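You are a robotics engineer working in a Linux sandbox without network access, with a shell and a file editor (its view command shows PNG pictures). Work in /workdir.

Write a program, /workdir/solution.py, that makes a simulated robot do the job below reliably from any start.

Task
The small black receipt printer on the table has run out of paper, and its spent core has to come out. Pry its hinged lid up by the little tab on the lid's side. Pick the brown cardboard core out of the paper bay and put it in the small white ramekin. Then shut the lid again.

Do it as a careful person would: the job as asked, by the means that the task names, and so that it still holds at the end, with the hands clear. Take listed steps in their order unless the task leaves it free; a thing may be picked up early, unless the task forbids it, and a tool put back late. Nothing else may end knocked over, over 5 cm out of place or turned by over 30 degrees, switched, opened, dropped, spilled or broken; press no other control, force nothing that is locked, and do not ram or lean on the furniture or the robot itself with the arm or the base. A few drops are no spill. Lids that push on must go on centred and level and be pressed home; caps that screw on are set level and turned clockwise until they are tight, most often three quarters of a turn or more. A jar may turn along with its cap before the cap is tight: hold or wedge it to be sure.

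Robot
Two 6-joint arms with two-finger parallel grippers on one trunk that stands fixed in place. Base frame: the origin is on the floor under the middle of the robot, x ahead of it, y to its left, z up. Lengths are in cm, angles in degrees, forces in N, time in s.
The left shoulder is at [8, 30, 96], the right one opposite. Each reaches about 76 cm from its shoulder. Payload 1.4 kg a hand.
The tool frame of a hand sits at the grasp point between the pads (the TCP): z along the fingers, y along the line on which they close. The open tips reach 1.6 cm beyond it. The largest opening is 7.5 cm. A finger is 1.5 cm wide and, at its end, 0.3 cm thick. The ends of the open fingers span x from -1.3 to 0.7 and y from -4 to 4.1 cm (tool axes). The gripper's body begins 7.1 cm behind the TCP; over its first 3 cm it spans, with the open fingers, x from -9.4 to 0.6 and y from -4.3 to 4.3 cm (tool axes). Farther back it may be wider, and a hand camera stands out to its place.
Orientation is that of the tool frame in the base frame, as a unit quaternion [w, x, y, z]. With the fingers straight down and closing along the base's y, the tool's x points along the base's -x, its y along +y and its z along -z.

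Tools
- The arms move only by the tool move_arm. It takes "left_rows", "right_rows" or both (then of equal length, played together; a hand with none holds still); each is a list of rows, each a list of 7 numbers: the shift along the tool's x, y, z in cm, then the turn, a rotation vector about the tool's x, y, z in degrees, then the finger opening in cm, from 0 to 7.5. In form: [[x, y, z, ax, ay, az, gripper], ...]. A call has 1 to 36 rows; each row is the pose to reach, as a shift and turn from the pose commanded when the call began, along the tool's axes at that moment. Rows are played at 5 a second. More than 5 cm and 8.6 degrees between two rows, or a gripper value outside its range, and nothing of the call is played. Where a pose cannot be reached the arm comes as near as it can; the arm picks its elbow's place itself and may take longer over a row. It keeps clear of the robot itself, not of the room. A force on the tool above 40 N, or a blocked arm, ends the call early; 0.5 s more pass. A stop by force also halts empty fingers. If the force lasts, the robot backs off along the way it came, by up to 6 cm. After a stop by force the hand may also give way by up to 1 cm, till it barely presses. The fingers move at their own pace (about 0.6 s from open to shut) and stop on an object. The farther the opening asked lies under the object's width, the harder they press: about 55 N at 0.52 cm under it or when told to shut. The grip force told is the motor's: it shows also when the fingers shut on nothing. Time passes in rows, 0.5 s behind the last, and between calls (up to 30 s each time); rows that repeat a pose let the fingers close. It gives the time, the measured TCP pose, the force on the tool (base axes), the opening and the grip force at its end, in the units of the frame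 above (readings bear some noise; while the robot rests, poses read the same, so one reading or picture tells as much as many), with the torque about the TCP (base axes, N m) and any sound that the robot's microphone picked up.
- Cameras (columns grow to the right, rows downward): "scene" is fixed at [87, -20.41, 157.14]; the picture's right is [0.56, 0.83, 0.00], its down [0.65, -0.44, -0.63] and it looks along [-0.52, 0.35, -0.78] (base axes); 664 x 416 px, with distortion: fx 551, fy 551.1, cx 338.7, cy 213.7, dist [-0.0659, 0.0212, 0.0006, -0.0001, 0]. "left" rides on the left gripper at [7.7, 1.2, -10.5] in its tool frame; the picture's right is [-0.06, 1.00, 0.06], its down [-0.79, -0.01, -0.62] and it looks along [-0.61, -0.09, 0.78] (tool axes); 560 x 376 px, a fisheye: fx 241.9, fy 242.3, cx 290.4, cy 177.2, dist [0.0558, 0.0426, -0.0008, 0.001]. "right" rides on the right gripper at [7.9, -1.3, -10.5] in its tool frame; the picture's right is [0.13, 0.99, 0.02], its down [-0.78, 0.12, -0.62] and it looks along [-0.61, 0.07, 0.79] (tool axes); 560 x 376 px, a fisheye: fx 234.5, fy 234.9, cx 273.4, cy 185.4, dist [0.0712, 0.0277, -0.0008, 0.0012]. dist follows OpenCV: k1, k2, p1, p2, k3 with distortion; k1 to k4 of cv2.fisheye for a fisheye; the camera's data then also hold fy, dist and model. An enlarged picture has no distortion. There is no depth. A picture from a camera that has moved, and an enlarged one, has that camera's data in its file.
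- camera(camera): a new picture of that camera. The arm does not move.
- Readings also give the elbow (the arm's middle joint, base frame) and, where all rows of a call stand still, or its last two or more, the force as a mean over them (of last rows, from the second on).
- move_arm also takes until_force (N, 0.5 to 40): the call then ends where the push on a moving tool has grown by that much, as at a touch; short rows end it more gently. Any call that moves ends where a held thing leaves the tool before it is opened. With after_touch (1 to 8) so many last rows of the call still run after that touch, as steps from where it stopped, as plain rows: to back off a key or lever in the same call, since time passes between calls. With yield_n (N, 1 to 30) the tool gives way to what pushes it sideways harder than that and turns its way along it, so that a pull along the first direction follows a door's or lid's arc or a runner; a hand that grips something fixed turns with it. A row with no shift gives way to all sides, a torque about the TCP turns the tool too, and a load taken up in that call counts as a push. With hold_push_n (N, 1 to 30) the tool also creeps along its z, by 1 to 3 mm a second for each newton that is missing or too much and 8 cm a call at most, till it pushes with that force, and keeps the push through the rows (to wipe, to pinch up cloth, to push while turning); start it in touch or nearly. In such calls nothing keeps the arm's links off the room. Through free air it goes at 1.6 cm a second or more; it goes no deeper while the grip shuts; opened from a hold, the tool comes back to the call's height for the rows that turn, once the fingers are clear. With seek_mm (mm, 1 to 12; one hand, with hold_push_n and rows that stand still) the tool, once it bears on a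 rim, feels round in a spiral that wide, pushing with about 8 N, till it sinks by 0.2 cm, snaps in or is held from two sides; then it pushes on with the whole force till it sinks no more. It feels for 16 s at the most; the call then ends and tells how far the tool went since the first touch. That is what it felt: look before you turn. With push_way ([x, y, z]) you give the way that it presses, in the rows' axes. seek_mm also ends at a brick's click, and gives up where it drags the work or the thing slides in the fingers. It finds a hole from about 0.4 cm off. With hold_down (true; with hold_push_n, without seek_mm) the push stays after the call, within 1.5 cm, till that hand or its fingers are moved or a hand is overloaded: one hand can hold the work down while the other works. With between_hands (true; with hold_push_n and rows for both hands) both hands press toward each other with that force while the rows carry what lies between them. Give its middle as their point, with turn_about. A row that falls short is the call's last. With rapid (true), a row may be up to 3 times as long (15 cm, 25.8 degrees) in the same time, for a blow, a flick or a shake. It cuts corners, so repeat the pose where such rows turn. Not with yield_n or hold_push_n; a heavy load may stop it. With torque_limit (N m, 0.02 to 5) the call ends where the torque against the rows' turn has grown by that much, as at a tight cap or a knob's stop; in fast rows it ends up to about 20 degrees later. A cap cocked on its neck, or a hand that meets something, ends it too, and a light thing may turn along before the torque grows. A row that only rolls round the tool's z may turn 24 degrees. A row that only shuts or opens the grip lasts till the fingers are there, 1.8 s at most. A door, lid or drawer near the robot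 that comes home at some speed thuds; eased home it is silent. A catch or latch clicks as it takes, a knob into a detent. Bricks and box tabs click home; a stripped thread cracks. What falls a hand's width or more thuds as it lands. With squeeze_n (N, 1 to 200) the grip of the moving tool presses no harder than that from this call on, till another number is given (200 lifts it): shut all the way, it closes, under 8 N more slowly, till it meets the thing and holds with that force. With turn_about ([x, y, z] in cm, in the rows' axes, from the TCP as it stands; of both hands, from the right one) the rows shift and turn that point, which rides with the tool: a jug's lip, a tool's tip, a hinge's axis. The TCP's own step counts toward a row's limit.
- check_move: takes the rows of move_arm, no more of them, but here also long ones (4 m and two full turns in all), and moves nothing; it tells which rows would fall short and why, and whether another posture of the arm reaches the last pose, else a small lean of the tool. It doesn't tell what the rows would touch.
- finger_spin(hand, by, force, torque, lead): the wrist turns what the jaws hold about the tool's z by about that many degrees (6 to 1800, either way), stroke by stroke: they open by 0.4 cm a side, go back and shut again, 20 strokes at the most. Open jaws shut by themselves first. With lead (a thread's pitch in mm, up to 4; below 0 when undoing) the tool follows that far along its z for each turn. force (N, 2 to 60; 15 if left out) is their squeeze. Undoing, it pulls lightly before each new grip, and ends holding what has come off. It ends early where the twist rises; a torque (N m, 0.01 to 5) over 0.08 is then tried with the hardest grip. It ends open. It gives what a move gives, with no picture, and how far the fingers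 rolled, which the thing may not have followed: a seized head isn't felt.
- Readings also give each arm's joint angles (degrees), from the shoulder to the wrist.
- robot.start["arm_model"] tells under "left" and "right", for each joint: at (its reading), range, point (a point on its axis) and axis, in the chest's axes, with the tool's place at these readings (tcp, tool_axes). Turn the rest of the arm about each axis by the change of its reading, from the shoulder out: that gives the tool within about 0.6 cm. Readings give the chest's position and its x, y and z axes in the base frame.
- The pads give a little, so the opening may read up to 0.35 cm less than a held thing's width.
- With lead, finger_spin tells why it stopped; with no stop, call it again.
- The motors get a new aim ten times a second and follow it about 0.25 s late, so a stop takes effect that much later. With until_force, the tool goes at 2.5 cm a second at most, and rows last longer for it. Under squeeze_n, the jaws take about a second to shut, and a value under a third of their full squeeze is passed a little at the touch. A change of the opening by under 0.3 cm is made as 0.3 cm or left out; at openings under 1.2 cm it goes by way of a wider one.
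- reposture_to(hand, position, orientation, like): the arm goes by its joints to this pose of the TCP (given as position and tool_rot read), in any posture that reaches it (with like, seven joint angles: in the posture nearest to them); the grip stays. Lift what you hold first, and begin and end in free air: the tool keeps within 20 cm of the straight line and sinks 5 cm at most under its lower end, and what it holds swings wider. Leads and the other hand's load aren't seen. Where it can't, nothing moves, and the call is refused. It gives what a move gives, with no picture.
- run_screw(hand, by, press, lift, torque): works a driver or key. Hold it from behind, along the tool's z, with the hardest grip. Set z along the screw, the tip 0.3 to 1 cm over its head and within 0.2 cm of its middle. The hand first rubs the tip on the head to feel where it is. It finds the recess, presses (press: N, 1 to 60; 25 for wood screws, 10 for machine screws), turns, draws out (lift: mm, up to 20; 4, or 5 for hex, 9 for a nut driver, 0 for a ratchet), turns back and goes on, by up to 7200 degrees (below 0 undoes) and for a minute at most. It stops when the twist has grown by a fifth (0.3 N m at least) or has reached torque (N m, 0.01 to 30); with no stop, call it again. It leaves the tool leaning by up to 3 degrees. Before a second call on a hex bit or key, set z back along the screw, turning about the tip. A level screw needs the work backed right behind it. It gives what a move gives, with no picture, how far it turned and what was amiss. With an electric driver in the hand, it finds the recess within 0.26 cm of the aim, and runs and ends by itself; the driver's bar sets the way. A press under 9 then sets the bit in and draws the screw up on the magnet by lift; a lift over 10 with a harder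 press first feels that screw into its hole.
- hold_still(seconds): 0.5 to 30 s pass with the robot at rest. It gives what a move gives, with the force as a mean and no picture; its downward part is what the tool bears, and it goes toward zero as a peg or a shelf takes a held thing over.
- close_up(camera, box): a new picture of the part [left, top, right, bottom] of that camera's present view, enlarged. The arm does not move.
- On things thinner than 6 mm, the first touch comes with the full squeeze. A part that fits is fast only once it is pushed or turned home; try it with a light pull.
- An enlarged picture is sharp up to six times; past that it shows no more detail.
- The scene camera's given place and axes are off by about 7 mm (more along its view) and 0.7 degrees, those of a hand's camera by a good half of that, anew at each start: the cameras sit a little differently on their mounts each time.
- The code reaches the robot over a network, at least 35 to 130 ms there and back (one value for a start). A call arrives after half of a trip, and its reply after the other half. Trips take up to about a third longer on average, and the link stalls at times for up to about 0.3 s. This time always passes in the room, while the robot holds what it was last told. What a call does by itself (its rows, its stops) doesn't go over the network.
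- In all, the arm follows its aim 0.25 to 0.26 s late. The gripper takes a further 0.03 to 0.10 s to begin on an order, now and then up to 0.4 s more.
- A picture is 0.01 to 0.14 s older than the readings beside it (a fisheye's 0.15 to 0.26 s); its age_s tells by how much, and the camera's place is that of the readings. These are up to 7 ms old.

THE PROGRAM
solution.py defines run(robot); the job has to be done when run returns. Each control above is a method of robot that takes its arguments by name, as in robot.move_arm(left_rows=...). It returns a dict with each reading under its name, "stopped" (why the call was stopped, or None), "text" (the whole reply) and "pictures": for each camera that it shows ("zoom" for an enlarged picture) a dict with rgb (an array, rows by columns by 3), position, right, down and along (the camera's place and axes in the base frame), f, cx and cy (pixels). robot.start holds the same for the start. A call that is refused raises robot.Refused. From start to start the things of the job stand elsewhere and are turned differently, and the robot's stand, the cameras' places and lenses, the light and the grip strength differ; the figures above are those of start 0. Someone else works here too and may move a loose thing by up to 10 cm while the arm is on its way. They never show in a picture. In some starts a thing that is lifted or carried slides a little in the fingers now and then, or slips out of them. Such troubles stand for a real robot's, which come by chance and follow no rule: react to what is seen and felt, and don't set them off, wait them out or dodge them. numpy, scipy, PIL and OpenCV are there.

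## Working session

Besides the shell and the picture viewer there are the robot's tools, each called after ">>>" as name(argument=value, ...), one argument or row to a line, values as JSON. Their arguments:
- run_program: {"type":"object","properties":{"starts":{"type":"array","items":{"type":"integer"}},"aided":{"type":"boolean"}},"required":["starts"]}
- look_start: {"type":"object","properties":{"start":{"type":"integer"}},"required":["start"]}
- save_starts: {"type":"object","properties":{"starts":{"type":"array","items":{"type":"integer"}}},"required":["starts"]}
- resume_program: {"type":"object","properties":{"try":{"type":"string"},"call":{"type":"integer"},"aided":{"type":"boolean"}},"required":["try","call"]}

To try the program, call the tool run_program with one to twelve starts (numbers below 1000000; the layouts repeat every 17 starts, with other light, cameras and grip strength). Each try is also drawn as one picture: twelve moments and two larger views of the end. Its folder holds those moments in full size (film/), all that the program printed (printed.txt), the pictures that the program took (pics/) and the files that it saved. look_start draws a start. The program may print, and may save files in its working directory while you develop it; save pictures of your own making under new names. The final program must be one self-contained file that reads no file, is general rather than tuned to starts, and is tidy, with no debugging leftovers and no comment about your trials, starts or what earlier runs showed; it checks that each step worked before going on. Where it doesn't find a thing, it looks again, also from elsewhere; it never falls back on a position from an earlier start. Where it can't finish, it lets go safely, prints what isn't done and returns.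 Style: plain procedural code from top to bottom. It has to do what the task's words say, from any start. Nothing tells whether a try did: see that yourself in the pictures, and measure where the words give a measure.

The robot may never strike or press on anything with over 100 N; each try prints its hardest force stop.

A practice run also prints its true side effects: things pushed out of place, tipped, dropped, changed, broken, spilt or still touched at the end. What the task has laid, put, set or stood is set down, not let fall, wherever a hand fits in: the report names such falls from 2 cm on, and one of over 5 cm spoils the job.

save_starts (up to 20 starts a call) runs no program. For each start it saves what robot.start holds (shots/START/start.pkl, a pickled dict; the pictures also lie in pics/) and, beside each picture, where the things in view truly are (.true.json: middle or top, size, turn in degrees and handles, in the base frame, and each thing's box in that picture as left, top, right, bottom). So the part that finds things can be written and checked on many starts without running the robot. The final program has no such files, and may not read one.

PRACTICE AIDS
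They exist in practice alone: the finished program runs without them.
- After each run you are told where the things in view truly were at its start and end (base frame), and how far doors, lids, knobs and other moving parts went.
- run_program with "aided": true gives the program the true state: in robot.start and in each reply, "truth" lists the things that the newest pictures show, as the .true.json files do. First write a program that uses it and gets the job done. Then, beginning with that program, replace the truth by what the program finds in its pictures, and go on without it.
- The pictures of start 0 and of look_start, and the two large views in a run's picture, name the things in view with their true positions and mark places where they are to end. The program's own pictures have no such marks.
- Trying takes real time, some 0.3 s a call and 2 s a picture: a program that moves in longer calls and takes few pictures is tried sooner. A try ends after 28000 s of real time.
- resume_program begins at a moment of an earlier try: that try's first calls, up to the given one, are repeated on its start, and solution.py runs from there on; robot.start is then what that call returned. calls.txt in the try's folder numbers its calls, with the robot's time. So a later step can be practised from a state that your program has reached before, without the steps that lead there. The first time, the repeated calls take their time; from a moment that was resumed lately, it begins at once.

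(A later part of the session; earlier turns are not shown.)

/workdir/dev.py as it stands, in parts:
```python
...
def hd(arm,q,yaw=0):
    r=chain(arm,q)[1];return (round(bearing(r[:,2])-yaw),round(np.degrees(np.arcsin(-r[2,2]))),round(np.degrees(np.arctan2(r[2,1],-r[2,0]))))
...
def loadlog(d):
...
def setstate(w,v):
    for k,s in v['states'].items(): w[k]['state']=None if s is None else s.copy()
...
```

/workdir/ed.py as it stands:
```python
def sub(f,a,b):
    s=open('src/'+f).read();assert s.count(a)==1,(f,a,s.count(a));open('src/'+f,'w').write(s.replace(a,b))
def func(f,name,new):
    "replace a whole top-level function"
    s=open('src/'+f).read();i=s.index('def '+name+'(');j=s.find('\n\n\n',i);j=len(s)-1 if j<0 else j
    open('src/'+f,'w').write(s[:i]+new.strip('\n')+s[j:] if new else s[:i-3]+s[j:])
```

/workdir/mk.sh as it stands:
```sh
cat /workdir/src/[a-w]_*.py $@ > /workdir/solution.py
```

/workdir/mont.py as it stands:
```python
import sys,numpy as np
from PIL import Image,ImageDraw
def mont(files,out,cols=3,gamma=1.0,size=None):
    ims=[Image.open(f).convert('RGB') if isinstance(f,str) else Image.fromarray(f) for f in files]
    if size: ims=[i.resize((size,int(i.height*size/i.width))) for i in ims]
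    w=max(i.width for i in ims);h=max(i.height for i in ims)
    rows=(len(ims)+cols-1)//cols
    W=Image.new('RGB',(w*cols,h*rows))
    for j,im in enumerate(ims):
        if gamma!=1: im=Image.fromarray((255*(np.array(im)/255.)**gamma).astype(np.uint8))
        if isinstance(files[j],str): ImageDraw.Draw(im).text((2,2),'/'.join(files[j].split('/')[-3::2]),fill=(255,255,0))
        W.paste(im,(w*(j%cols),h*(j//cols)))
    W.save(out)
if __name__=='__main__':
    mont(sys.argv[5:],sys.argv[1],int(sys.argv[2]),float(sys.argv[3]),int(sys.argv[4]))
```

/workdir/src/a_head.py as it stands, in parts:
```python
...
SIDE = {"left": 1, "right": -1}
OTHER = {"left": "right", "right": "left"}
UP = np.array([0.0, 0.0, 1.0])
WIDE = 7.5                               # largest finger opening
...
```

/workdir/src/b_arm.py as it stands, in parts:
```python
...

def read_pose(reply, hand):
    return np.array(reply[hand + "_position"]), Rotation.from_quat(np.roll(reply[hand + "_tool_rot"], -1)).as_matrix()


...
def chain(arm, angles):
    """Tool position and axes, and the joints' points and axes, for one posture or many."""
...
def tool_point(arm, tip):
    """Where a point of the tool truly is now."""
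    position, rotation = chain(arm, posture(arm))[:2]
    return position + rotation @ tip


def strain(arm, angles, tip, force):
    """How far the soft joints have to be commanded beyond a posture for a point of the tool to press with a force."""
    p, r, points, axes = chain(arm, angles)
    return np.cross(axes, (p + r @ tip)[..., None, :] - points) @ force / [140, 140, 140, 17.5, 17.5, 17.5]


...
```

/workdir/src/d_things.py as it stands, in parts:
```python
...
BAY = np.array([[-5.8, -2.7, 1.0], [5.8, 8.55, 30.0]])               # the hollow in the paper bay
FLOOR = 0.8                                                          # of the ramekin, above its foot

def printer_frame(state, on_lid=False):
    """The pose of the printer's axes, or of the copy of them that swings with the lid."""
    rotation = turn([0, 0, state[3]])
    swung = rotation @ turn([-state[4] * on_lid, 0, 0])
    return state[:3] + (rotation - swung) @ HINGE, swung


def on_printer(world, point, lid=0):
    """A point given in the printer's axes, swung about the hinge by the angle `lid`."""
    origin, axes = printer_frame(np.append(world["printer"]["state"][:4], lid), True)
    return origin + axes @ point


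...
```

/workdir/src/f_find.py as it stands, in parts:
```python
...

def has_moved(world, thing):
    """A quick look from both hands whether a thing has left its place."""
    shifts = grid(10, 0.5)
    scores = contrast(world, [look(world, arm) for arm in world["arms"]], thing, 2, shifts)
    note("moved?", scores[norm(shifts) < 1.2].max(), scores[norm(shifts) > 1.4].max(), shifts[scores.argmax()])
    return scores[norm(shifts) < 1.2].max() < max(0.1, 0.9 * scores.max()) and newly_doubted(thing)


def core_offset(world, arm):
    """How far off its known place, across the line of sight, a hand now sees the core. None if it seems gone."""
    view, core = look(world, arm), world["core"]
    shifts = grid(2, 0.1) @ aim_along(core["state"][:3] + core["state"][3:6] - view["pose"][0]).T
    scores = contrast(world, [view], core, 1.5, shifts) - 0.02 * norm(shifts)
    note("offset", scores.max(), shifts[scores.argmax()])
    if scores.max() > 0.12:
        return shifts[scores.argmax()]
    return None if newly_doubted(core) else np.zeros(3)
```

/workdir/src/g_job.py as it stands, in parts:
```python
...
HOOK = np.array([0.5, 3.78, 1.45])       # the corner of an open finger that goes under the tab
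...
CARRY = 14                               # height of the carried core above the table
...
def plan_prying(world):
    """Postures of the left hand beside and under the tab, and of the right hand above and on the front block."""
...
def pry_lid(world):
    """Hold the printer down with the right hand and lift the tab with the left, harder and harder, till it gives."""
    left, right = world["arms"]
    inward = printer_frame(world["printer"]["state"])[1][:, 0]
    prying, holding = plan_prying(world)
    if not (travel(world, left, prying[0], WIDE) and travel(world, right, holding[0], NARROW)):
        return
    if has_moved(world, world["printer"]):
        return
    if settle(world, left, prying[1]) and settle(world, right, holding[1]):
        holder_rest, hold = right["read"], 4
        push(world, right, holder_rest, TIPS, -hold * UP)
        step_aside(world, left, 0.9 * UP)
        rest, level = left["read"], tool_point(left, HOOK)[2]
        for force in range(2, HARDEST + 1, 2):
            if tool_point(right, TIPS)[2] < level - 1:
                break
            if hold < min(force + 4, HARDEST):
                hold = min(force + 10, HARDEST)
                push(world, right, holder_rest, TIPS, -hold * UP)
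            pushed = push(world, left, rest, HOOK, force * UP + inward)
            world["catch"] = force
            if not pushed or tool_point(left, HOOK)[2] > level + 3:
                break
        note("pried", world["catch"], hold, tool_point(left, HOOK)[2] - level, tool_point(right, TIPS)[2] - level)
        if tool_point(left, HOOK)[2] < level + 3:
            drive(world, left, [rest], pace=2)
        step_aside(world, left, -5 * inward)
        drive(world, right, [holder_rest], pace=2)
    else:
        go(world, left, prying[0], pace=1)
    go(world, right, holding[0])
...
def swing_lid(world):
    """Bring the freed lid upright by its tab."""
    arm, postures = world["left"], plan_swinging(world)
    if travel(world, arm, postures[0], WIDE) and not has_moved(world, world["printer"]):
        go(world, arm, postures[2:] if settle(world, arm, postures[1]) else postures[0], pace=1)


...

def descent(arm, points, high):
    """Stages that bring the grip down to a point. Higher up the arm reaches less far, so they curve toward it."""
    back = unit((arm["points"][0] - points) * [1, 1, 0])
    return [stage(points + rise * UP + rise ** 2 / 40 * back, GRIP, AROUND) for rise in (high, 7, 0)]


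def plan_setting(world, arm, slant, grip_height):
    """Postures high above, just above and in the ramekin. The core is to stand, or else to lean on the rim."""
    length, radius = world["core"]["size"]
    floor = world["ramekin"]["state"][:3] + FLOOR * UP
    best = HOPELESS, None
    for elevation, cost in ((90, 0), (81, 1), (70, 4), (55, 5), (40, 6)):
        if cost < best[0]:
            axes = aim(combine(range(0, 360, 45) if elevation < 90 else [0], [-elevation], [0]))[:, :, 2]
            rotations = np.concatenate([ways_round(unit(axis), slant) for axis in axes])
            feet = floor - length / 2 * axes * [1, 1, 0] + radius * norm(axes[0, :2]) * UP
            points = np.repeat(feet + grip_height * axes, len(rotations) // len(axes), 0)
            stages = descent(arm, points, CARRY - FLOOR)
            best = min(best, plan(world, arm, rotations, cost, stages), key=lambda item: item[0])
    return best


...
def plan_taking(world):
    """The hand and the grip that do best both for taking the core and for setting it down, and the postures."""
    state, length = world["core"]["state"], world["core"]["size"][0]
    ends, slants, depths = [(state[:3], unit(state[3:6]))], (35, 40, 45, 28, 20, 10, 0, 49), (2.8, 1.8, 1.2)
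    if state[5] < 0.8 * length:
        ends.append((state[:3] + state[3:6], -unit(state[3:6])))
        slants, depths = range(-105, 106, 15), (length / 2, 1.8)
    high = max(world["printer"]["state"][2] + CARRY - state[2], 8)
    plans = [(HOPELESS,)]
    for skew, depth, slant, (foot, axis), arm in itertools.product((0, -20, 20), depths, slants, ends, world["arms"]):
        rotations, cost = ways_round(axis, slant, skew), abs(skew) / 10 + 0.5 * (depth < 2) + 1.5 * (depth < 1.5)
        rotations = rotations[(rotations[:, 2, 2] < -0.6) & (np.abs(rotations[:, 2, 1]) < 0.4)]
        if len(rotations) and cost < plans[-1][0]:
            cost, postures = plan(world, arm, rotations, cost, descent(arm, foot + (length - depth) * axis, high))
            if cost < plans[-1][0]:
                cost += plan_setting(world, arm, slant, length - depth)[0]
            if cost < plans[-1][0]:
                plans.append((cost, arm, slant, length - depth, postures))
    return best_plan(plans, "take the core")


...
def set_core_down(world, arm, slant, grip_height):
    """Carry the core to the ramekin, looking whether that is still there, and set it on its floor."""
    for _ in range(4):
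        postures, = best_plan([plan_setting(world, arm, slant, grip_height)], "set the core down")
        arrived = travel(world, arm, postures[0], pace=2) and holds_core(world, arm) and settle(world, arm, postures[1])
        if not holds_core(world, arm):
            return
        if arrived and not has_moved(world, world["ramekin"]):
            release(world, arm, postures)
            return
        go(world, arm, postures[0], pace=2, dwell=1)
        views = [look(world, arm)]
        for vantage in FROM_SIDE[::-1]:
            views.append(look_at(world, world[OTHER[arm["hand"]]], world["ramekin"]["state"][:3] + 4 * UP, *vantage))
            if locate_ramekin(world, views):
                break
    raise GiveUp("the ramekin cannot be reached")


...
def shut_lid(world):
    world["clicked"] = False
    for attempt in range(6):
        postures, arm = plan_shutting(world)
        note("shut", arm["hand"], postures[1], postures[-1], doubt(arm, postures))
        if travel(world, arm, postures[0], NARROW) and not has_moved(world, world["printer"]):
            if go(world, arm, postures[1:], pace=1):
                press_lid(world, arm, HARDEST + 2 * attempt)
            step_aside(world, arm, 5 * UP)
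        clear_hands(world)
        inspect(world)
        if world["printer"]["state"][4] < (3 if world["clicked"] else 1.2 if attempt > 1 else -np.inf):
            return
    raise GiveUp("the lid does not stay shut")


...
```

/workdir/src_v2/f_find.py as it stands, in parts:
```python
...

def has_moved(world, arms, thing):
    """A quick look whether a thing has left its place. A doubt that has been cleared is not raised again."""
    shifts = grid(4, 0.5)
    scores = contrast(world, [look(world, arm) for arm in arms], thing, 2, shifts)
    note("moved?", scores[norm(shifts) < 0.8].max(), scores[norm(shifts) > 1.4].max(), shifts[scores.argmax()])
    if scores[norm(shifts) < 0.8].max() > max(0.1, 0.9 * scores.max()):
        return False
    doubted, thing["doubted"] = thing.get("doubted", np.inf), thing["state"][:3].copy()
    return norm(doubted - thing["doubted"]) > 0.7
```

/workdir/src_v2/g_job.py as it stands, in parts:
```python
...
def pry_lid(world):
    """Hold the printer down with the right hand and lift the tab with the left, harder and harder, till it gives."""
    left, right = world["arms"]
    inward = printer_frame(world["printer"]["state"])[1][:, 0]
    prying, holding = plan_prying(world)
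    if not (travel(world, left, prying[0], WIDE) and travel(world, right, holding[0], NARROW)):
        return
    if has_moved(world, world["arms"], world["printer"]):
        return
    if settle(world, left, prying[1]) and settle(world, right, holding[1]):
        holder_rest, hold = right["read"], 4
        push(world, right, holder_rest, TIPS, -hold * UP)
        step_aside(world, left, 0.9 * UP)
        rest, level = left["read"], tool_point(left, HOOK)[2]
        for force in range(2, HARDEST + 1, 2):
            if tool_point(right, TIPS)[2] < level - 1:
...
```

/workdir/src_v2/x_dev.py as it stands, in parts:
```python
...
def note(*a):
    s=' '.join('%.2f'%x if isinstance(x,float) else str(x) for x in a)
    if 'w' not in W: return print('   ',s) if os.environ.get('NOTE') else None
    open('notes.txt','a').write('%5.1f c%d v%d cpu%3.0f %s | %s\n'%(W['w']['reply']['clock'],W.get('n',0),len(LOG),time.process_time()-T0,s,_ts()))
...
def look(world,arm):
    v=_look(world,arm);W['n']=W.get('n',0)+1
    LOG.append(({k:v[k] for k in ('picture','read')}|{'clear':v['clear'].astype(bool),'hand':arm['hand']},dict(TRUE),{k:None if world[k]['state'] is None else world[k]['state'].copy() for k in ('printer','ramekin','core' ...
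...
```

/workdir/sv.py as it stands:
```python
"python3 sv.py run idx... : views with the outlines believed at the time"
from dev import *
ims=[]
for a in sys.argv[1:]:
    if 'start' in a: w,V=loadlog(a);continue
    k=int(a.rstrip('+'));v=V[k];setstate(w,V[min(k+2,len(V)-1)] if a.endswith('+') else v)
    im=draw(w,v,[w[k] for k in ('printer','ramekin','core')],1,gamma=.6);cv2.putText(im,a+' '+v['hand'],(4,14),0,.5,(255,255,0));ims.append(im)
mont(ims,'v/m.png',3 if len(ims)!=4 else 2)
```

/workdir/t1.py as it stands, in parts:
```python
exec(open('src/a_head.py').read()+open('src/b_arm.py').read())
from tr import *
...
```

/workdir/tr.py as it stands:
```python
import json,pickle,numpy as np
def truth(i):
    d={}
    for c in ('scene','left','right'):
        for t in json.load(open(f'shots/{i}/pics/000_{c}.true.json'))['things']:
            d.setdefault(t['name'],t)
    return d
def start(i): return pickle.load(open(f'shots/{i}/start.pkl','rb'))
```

```bash
cd /workdir && sh nt.sh 015_start0; sh nt.sh '015_start[159]' 'pried|moved|offset|take|grip|set|rest|core|!!|end' 170
```

```text
== runs/015_start0
 39.4 c34 v16 printer 0.40 [61.06 -1.78 74.53 -50.06 0.55] | P[61.1,-1.8,80.6] -50.0 L-0.0 R[42.4,5.0,76.9] CNone None
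 39.4 c34 v16 ramekin [0.34] [42.5 5.08 74.58 0. 0. 4.4 4.23] | P[61.1,-1.8,80.6] -50.0 L-0.0 R[42.4,5.0,76.9] CNone None
 59.1 c38 v18 moved? 0.24 0.20 [0. 0. 0.] | P[61.1,-1.8,80.6] -50.0 L-0.0 R[42.4,5.0,76.9] CNone None
 80.3 c59 v18 pried 14 20 16.21 1.07 | P[62.3,-2.8,80.6] -58.0 L54.0 R[42.4,5.0,76.9] CNone None
104.8 c70 v20 printer 0.40 [62.58 -2.78 74.58 -56.75 52.97] | P[62.3,-2.8,80.6] -58.0 L54.0 R[42.4,5.0,76.9] C[64.9,-1.2,79.7] 0
104.8 c70 v20 ramekin [0.28 0.34] [42.71 5.17 74.58 0. 0. 4.4 4.23] | P[62.3,-2.8,80.6] -58.0 L54.0 R[42.4,5.0,76.9] C[64.9,-1.2,79.7] 0
110.3 c73 v22 moved? 0.34 0.31 [-1. -0.5 0. ] | P[62.3,-2.8,80.6] -58.0 L54.0 R[42.4,5.0,76.9] C[64.9,-1.2,79.7] 0
133.4 c83 v24 printer 0.42 [62.49 -2.98 74.58 -56.58 92.07] | P[62.3,-2.8,80.6] -58.0 L92.5 R[42.4,5.0,76.9] C[64.9,-1.2,79.7] 0
133.4 c83 v24 ramekin [0.27 0.33] [42.68 5.13 74.58 0. 0. 4.4 4.23] | P[62.3,-2.8,80.6] -58.0 L92.5 R[42.4,5.0,76.9] C[64.9,-1.2,79.7] 0
151.5 c89 v26 printer 0.42 [62.62 -2.72 74.58 -57.66 92.57] | P[62.3,-2.8,80.6] -58.0 L92.5 R[42.4,5.0,76.9] C[64.9,-1.2,79.7] 0
151.5 c89 v26 ramekin [0.38 0.44] [42.61 5.17 74.58 0. -0. 4.41 4.23] | P[62.3,-2.8,80.6] -58.0 L92.5 R[42.4,5.0,76.9] C[64.9,-1.2,79.7] 0
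151.5 c89 v26 core [0.56 0.04] [65.21 -1. 75.59 -0.09 -0.03 8.05 1.02] | P[62.3,-2.8,80.6] -58.0 L92.5 R[42.4,5.0,76.9] C[64.9,-1.2,79.7] 0
151.5 c89 v26 take left 45 1.80 [24.93 69.19 41.35 25.6 77.63 -12.89] [4.92 6.68 6.47] | P[62.3,-2.8,80.6] -58.0 L92.5 R[42.4,5.0,76.9] C[64.9,-1.2,79.7] 0
159.3 c93 v27 offset 0.36 [-0.35 -0.21 -0.18] | P[62.3,-2.8,80.6] -58.0 L92.5 R[42.4,5.0,76.9] C[64.9,-1.2,79.7] 0
168.5 c99 v27 grip 1.97 7.10 | P[62.3,-2.8,80.6] -58.0 L92.5 R[42.4,5.0,76.9] C[64.7,-1.4,79.7] 0
177.5 c104 v29 moved? 0.16 0.03 [0. 0. 0.] | P[62.3,-2.8,80.6] -58.0 L92.5 R[42.4,5.0,76.9] C[41.5,5.8,86.8] 0
182.1 c108 v29 set [-0.02 -0.09 -0.02] | P[62.3,-2.8,80.6] -58.0 L92.5 R[42.4,5.0,76.9] C[42.7,5.0,79.8] 0
182.9 c109 v29 rest [-0.15 0.04 -0.14] | P[62.3,-2.8,80.6] -58.0 L92.5 R[42.4,5.0,76.9] C[42.5,5.2,79.7] 0
202.4 c118 v31 printer 0.17 [62.24 -2.5 74.58 -58.62 92.57] | P[62.3,-2.8,80.6] -58.0 L92.5 R[42.4,5.0,76.9] C[42.5,5.2,79.2] 0
202.4 c118 v31 ramekin [0.55 0.61] [42.38 5.27 74.58 0. -0. 4.41 4.23] | P[62.3,-2.8,80.6] -58.0 L92.5 R[42.4,5.0,76.9] C[42.5,5.2,79.2] 0
202.4 c118 v31 core [0.02 0.43] [42.36 5.32 75.38 0.05 0.01 7.69 1.04] | P[62.3,-2.8,80.6] -58.0 L92.5 R[42.4,5.0,76.9] C[42.5,5.2,79.2] 0
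202.4 c118 v31 shut left [22.98 56.33 50.38 9.79 106.75 8.4 ] [36.44 45.66 87.66 -14.19 118.68 15.2 ] [5.82 4.62 3.77 3.23 2.88 2.66 2.53 2.48] | P[62.3,-2.8,80.6] -58.0 L92.5 R[42.4,5.0,76.9] C[42.5,5.2,79.2] 
207.3 c121 v33 moved? 0.18 0.21 [-10. -6. 0.] | P[62.3,-2.8,80.6] -58.0 L92.5 R[42.4,5.0,76.9] C[42.5,5.2,79.2] 0
223.5 c128 v35 printer 0.41 [62.53 -3.04 74.57 -56.27 92.26] | P[62.3,-2.8,80.6] -58.0 L92.5 R[42.4,5.0,76.9] C[42.5,5.2,79.2] 0
223.5 c128 v35 ramekin [0.27 0.33] [42.75 5.08 74.58 0. -0. 4.41 4.22] | P[62.3,-2.8,80.6] -58.0 L92.5 R[42.4,5.0,76.9] C[42.5,5.2,79.2] 0
223.5 c128 v35 shut left [23.15 55.37 52.16 8.96 106.77 8.41] [36.84 45.85 87.3 -13.95 118.89 15.34] [5.4 4.41 3.68 3.19 2.87 2.66 2.54 2.49] | P[62.3,-2.8,80.6] -58.0 L92.5 R[42.4,5.0,76.9] C[42.5,5.2,79.2] 0
228.9 c131 v37 moved? 0.18 0.19 [-9.5 -5.5 0. ] | P[62.3,-2.8,80.6] -58.0 L92.5 R[42.4,5.0,76.9] C[42.5,5.2,79.2] 0
237.6 c134 v37 down 4 [-1.98 1.62 12.04] | P[62.3,-2.8,80.6] -58.0 L2.1 R[42.4,5.0,76.9] C[42.5,5.2,79.2] 0
240.0 c135 v37 !! None ['heard: click'] | P[62.3,-2.8,80.5] -58.0 L-0.0 R[42.4,5.0,76.9] C[42.5,5.2,79.2] 0
240.0 c135 v37 down 16.00 [-2.42 1.81 10.84] | P[62.3,-2.8,80.5] -58.0 L-0.0 R[42.4,5.0,76.9] C[42.5,5.2,79.2] 0
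259.9 c144 v39 printer 0.35 [62.37 -2.95 74.57 -56.08 1.51] | P[62.3,-2.8,80.6] -58.0 L-0.0 R[42.4,5.0,76.9] C[42.5,5.2,79.2] 0
259.9 c144 v39 ramekin [0.25 0.31] [42.56 5.1 74.58 0.01 -0. 4.41 4.22] | P[62.3,-2.8,80.6] -58.0 L-0.0 R[42.4,5.0,76.9] C[42.5,5.2,79.2] 0
259.9 c144 v39 end [0.06 -0.42 -0.14 1.59 2.28 1.23] [-0.01 0.19 0.04 -1.76 -1.33 0.95] | P[62.3,-2.8,80.6] -58.0 L-0.0 R[42.4,5.0,76.9] C[42.5,5.2,79.2] 0
Done: the core is in the ramekin and the lid is shut.
== runs/015_start11
 57.1 c38 v18 moved? 0.29 0.20 [0. 0. 0.] | P[61.8,-0.8,81.4] -49.0 L-0.0 R[48.2,8.0,77.5] CNone None
 76.1 c56 v18 pried 16 20 22.92 1.11 | P[61.9,-0.9,81.4] -49.0 L54.5 R[48.2,8.0,77.5] CNone None
108.2 c70 v22 moved? 0.36 0.40 [-1.5 -1. 0. ] | P[61.9,-0.9,81.5] -49.0 L54.4 R[48.2,8.0,77.5] C[64.1,1.1,80.2] 0
132.3 c80 v26 moved? 0.37 0.37 [-1.5 -1. 0. ] | P[61.9,-0.9,81.5] -49.0 L54.4 R[48.2,8.0,77.5] C[64.1,1.1,80.2] 0
176.9 c98 v30 core [0.49 0.07] [64.39 1.19 76.69 -0.11 -0.02 7.32 1.11] | P[61.9,-0.9,81.5] -49.0 L91.8 R[48.2,8.0,77.5] C[64.1,1.1,80.2] 0
176.9 c98 v30 take right 45 1.20 [26.33 64.6 49.09 22.28 81.28 -8.84] [3.63 5.07 5.43] | P[61.9,-0.9,81.5] -49.0 L91.8 R[48.2,8.0,77.5] C[64.1,1.1,80.2] 0
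188.7 c105 v31 offset 0.09 [0. 0. 0.] | P[61.9,-0.9,81.5] -49.0 L91.8 R[48.2,8.0,77.5] C[64.1,1.1,80.2] 0
212.2 c114 v33 core [0.49 0.08] [64.4 1.15 76.69 -0.08 0.01 7.29 1.12] | P[61.9,-0.9,81.5] -49.0 L91.8 R[48.2,8.0,77.5] C[64.1,1.1,80.2] 0
212.2 c114 v33 take right 45 1.20 [26.05 65.47 47.18 23.94 79.91 -10.49] [3.85 5.46 5.76] | P[61.9,-0.9,81.5] -49.0 L91.8 R[48.2,8.0,77.5] C[64.1,1.1,80.2] 0
221.0 c117 v34 offset 0.13 [-0.37 0.08 -0.45] | P[61.9,-0.9,81.5] -49.0 L91.8 R[48.2,8.0,77.5] C[64.1,1.1,80.2] 0
231.0 c124 v34 grip 2.23 6.90 | P[61.9,-0.9,81.4] -49.0 L91.9 R[48.2,8.0,77.5] C[64.2,1.0,80.2] 0
241.3 c132 v36 moved? 0.35 0.07 [0. 0. 0.] | P[61.9,-0.9,81.5] -49.0 L91.9 R[48.2,8.0,77.5] C[47.4,7.2,87.2] 1
245.2 c135 v36 set [-0.05 0.01 0.05] | P[61.9,-0.9,81.5] -49.0 L91.9 R[48.2,8.0,77.5] C[48.2,8.1,80.2] 1
245.9 c136 v36 rest [-0.23 -0. -0.04] | P[61.9,-0.9,81.5] -49.0 L91.9 R[48.2,8.0,77.5] C[48.1,8.0,80.1] 1
268.9 c145 v38 core [0.02 0.49] [48.23 8.25 76.48 0. -0.08 6.62 1.13] | P[61.9,-0.9,81.5] -49.0 L91.9 R[48.2,8.0,77.5] C[48.0,8.0,79.6] 0
273.6 c148 v40 moved? 0.16 0.20 [-1. -1. 0.] | P[61.9,-0.9,81.5] -49.0 L91.9 R[48.2,8.0,77.5] C[48.0,8.0,79.6] 0
284.1 c152 v40 !! None ['heard: click'] | P[61.9,-0.9,81.4] -49.0 L-0.0 R[48.2,8.0,77.5] C[48.0,8.0,79.6] 0
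306.9 c161 v42 end [-0.01 -0.01 0.11 -5.67 -1.58 -0.65] [0.12 -0.09 -0.09 2.49 2.19 3.74] | P[61.9,-0.9,81.5] -49.0 L-0.0 R[48.2,8.0,77.5] C[48.0,8.0,79.6] 0
Done: the core is in the ramekin and the lid is shut.
== runs/015_start5
 62.3 c38 v18 moved? 0.23 0.16 [0. 0. 0.] | P[59.5,-1.3,80.7] -86.0 L-0.0 R[62.3,15.2,77.0] C[62.5,-1.0,79.5] 0
 83.0 c56 v18 pried 16 20 10.99 0.63 | P[59.6,-1.4,80.7] -86.0 L56.7 R[62.3,15.2,77.0] C[62.5,-1.0,79.5] 0
114.3 c70 v22 moved? 0.38 0.36 [-1. -0.5 0. ] | P[59.6,-1.4,80.7] -86.0 L56.7 R[62.3,15.2,77.0] C[62.6,-1.2,79.5] 0
153.4 c85 v26 core [0.41 0.03] [62.99 -1.02 75.85 -0.06 0.04 7.36 1.01] | P[59.6,-1.4,80.7] -86.0 L95.0 R[62.3,15.2,77.0] C[62.6,-1.2,79.5] 0
153.4 c85 v26 take left 40 1.80 [31.86 70.95 36.38 36. 106.36 21.19] [5.72 9.29 8.26] | P[59.6,-1.4,80.7] -86.0 L95.0 R[62.3,15.2,77.0] C[62.6,-1.2,79.5] 0
165.6 c89 v27 offset 0.22 [-0.15 0.02 -0.26] | P[59.6,-1.4,80.7] -86.0 L95.0 R[62.3,15.2,77.0] C[62.6,-1.2,79.5] 0
176.3 c96 v27 grip 2.00 4.90 | P[59.6,-1.4,80.7] -86.0 L95.0 R[62.3,15.2,77.0] C[62.7,-0.7,79.8] 0
185.1 c102 v29 moved? 0.20 0.03 [-0.5 0. 0. ] | P[59.6,-1.4,80.7] -86.0 L95.0 R[62.3,15.2,77.0] C[61.8,15.5,86.4] 0
189.5 c105 v29 set [-0.1 0.02 -0.09] | P[59.6,-1.4,80.7] -86.0 L95.0 R[62.3,15.2,77.0] C[63.0,15.2,79.4] 0
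190.3 c106 v29 rest [-0.38 -0.03 -0.29] | P[59.6,-1.4,80.7] -86.0 L95.0 R[62.3,15.2,77.0] C[62.7,15.3,79.2] 1
215.6 c117 v31 core [0.02 0.43] [62.78 15.11 75.67 -0.03 0.04 7.38 1.02] | P[59.6,-1.4,80.7] -86.0 L95.0 R[62.3,15.2,77.0] C[62.6,15.3,79.0] 0
221.1 c120 v33 moved? 0.31 0.26 [0. 0.5 0. ] | P[59.6,-1.4,80.7] -86.0 L95.0 R[62.3,15.2,77.0] C[62.6,15.3,79.0] 0
233.0 c124 v33 !! None ['heard: click'] | P[59.6,-1.4,80.7] -86.0 L-0.0 R[62.3,15.2,77.0] C[62.6,15.3,79.0] 0
269.6 c139 v37 end [0.31 -0.14 0.02 1.74 1.58 -0.83] [0.31 -0.23 0.04 2.9 1.12 -1.01] | P[59.6,-1.4,80.7] -86.0 L-0.0 R[62.3,15.2,77.0] C[62.6,15.3,79.0] 0
Done: the core is in the ramekin and the lid is shut.
== runs/015_start9
 61.1 c38 v18 moved? 0.27 0.17 [0. 0.5 0. ] | P[57.7,-11.8,79.9] -94.0 L-0.0 R[65.1,9.5,76.1] C[60.7,-12.0,78.9] 0
 79.8 c55 v18 pried 12 20 9.04 1.02 | P[57.7,-11.9,79.9] -94.0 L52.9 R[65.1,9.5,76.1] C[60.7,-12.0,78.9] 0
111.9 c69 v22 moved? 0.41 0.36 [-1. -0.5 0. ] | P[57.7,-11.9,79.9] -94.0 L53.9 R[65.1,9.5,76.1] C[60.7,-12.1,78.9] 0
157.3 c87 v26 core [0.52 0.03] [60.85 -12.14 75.04 -0.06 0.01 7.72 1.08] | P[57.7,-11.9,79.9] -94.0 L92.3 R[65.1,9.5,76.1] C[60.8,-12.1,78.9] 0
157.3 c87 v26 take right 49 1.20 [9.01 58.15 63.79 28.47 49.27 -48.46] [2.66 2.83 2.68] | P[57.7,-11.9,79.9] -94.0 L92.3 R[65.1,9.5,76.1] C[60.8,-12.1,78.9] 0
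171.4 c92 v27 offset 0.40 [-0.23 -0.03 -0.28] | P[57.7,-11.9,79.9] -94.0 L92.3 R[65.1,9.5,76.1] C[60.8,-12.1,78.9] 0
181.7 c99 v27 grip 2.12 8.40 | P[57.7,-11.9,79.9] -94.0 L92.4 R[65.1,9.5,76.1] C[60.6,-12.0,78.9] 0
194.1 c108 v29 moved? 0.20 0.05 [-0.5 0. 0. ] | P[57.7,-11.9,79.9] -94.0 L92.4 R[65.1,9.5,76.1] C[64.5,8.7,85.6] 8
199.2 c112 v29 set [0. -0.01 0.11] | P[57.7,-11.9,79.9] -94.0 L92.4 R[65.1,9.5,76.1] C[65.7,9.6,79.4] 9
200.1 c113 v29 rest [-0.43 -0.19 -0.8 ] | P[57.7,-11.9,79.9] -94.0 L92.4 R[65.1,9.5,76.1] C[65.3,9.3,78.4] 7
224.5 c122 v31 core [0.01 0.41] [65.55 9.72 74.83 0.07 -0.02 7.53 1.1 ] | P[57.7,-11.9,79.9] -94.0 L92.4 R[65.1,9.5,76.1] C[65.7,9.7,78.3] 0
229.6 c125 v33 moved? 0.28 0.22 [-0.5 0. 0. ] | P[57.7,-11.9,79.9] -94.0 L92.4 R[65.1,9.5,76.1] C[65.7,9.7,78.3] 0
240.3 c129 v33 !! None ['heard: click'] | P[57.7,-11.9,79.9] -94.0 L-0.0 R[65.1,9.5,76.1] C[65.7,9.7,78.3] 0
276.2 c144 v37 end [-0.16 0.01 -0.06 4.17 -1.02 -0.58] [-0.13 -0.17 0.21 -1.42 -0.27 1.4 ] | P[57.7,-11.9,79.9] -94.0 L-0.0 R[65.1,9.5,76.1] C[65.7,9.7,78.3] 0
Done: the core is in the ramekin and the lid is shut.
```

```bash
cd /workdir && export OMP_NUM_THREADS=1 OPENBLAS_NUM_THREADS=1 && python3 sv.py 015_start11 20 21 30 38 39 015_start0 31 32 27 015_start5 26
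```

```text
(no output)
```

View /workdir/v/m.png

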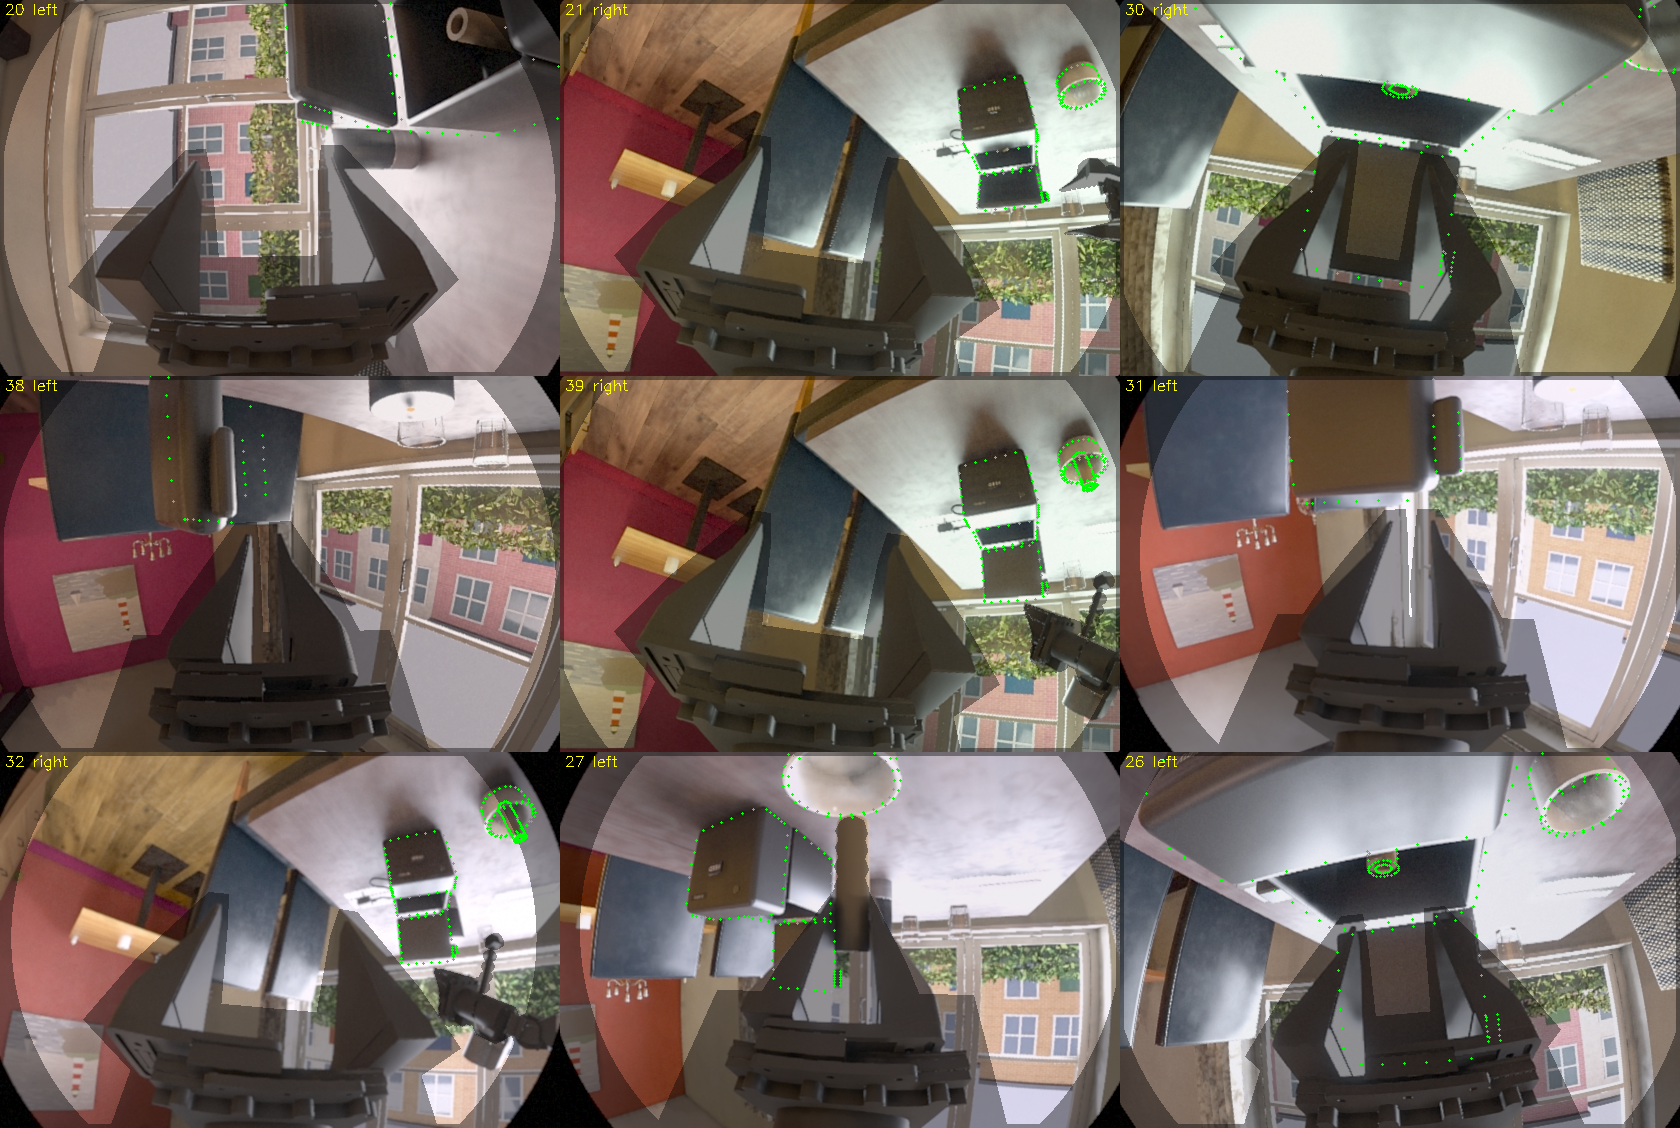

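```bash
cd /workdir && export OMP_NUM_THREADS=1 OPENBLAS_NUM_THREADS=1 && sed -n 40,62p runs/015_start0/calls.txt | cut -c1-200; ls runs/015_start0/film; cat > t29.py <<'EOF'
from dev import *
for run in ('015_start0','015_start11','015_start5','015_start9'):
    w,V=loadlog(run);setstate(w,V[16]);a=w['left'];p,h=plan_prying(w);o,ax=printer_frame(w['printer']['state']);print(run,p[1].round(),hd(a,p[1],w['printer']['state'][3]),strain(a,p[1],HOOK,16*UP).round())
    for F in (16,28):
        d=strain(a,p[1],HOOK,F*UP+ax[:,0]);q=p[1]+np.linspace(0,d,6);P,R=chain(a,q)[:2];print('  ',F,*((P+R@HOOK-o)@ax).round(1))
EOF
python3 t29.py
```

```text
40 61.6 s move_arm
41 62.4 s move_arm
42 63.1 s move_arm
43 63.9 s move_arm
44 65.5 s move_arm
45 66.2 s move_arm
46 67.0 s move_arm
47 67.8 s move_arm
48 68.5 s move_arm
49 69.5 s move_arm
50 70.2 s move_arm
51 71.7 s move_arm
52 72.9 s move_arm
53 74.1 s move_arm
54 75.1 s move_arm
55 76.1 s move_arm
56 77.4 s move_arm
57 78.4 s move_arm
58 79.3 s move_arm
59 80.3 s move_arm
60 81.5 s move_arm
61 83.6 s move_arm
62 84.6 s move_arm
00_0s.png
01_21s.png
02_34s.png
03_61s.png
04_77s.png
05_96s.png
06_110s.png
07_133s.png
08_160s.png
09_193s.png
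10_220s.png
11_260s.png
015_start0 [ 28.  36. 115. -35. 106.  98.] (40, 25, -90) [ -0.  -6.  -5. -20.   0.   4.]
   16 [-6.3 -0.3  9.9] [-4.7  0.2 13.6] [-3.3  0.7 17.4] [-2.4  0.9 21.4] [-1.7  1.1 25.4] [-1.5  1.1 29.6]
   28 [-6.3 -0.3  9.9] [-3.7  0.6 16.3] [-2.1  1.1 23.2] [-1.5  1.2 30.3] [-2.   0.8 37.4] [-3.6  0.  44.3]
015_start11 [ 25.  40. 106. -30.  99.  95.] (35, 25, -90) [ -0.  -7.  -5. -20.  -1.   4.]
   16 [-6.3 -0.3  9.9] [-4.7  0.2 13.7] [-3.4  0.6 17.7] [-2.5  0.8 21.8] [-1.9  0.9 26.1] [-1.7  0.8 30.3]
   28 [-6.3 -0.3  9.9] [-3.8  0.6 16.6] [-2.3  1.  23.8] [-1.8  0.9 31.1] [-2.4  0.3 38.4] [-4.1 -0.8 45.5]
015_start5 [ 11.  49. 101. -40.  52.  78.] (35, 15, -90) [ -0.  -6.  -4. -15.  -4.   4.]
   16 [-6.3 -0.3  9.9] [-5.8  0.4 12.6] [-5.3  1.  15.3] [-4.9  1.3 18.1] [-4.5  1.5 20.9] [-4.2  1.5 23.7]
   28 [-6.3 -0.3  9.9] [-5.5  0.9 14.6] [-4.8  1.5 19.5] [-4.3  1.6 24.3] [-4.   1.1 29. ] [-3.9  0.2 33.6]
015_start9 [ 23.  55.  91. -37.  55.  80.] (35, 15, -90) [ -0.  -7.  -4. -16.  -4.   4.]
   16 [-6.3 -0.3  9.9] [-5.7  0.5 12.9] [-5.2  1.  16. ] [-4.7  1.4 19.2] [-4.3  1.5 22.3] [-4.   1.4 25.4]
   28 [-6.3 -0.3  9.9] [-5.3  0.9 15.2] [-4.6  1.5 20.7] [-4.2  1.5 26.2] [-3.9  0.8 31.5] [-3.9 -0.5 36.7]
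```

```bash
cd /workdir && export OMP_NUM_THREADS=1 OPENBLAS_NUM_THREADS=1 && python3 - <<'EOF'
from ed import *
sub('d_things.py','FLOOR = 0.8 ','FLOOR = 0.5 ')
sub('f_find.py','''def has_moved(world, thing):
    """A quick look from both hands whether''','''def has_moved(world, arms, thing):
    """A quick look from some hands whether''')
sub('f_find.py','[look(world, arm) for arm in world["arms"]], thing, 2','[look(world, arm) for arm in arms], thing, 2')
sub('f_find.py','0.9 * scores.max()','0.85 * scores.max()')
sub('f_find.py','scores.max() > 0.12','scores.max() > 0.1')
sub('g_job.py','    if has_moved(world, world["printer"]):','    if has_moved(world, world["arms"], world["printer"]):')
sub('g_job.py','WIDE) and not has_moved(world, world["printer"])','WIDE) and not has_moved(world, [world["right"]], world["printer"])')
sub('g_job.py','NARROW) and not has_moved(world, world["printer"])','NARROW) and not has_moved(world, [other_arm(world, arm)], world["printer"])')
sub('g_job.py','has_moved(world, world["ramekin"])','has_moved(world, world["arms"], world["ramekin"])')
sub('g_job.py','def descent(arm, points, high):','def descent(arm, points, high, above):')
sub('g_job.py','(high, 7, 0)','(high, above, 0)')
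sub('g_job.py','descent(arm, points, CARRY - FLOOR)','descent(arm, points, CARRY - FLOOR, 5.5)')
sub('g_job.py','* axis, high))','* axis, high, 8.5))')
sub('g_job.py','CARRY - state[2], 8)','CARRY - state[2], 9)')
sub('g_job.py','((90, 0), (81, 1), (70, 4)','((90, 0), (85, 1), (80, 2.5), (70, 4)')
sub('g_job.py','(3 if world["clicked"]','(4 if world["clicked"]')
sub('g_job.py','''            world["catch"] = force
''','''            world["catch"] = force
            note("pry", force, (tool_point(left, HOOK) - on_printer(world, [0, 0, 0])) @ printer_frame(world["printer"]["state"])[1])
''')
sub('b_arm.py','def read_pose(','''def other_arm(world, arm):
    return world["right" if arm is world["left"] else "left"]


def read_pose(''')
import glob
for f in glob.glob('src/[a-w]_*.py'):
    s=open(f).read().replace('world[OTHER[arm["hand"]]]','other_arm(world, arm)').replace('OTHER = {"left": "right", "right": "left"}\n','');open(f,'w').write(s)
EOF
sh mk.sh src/x_dev.py
```

```text
(no output)
```

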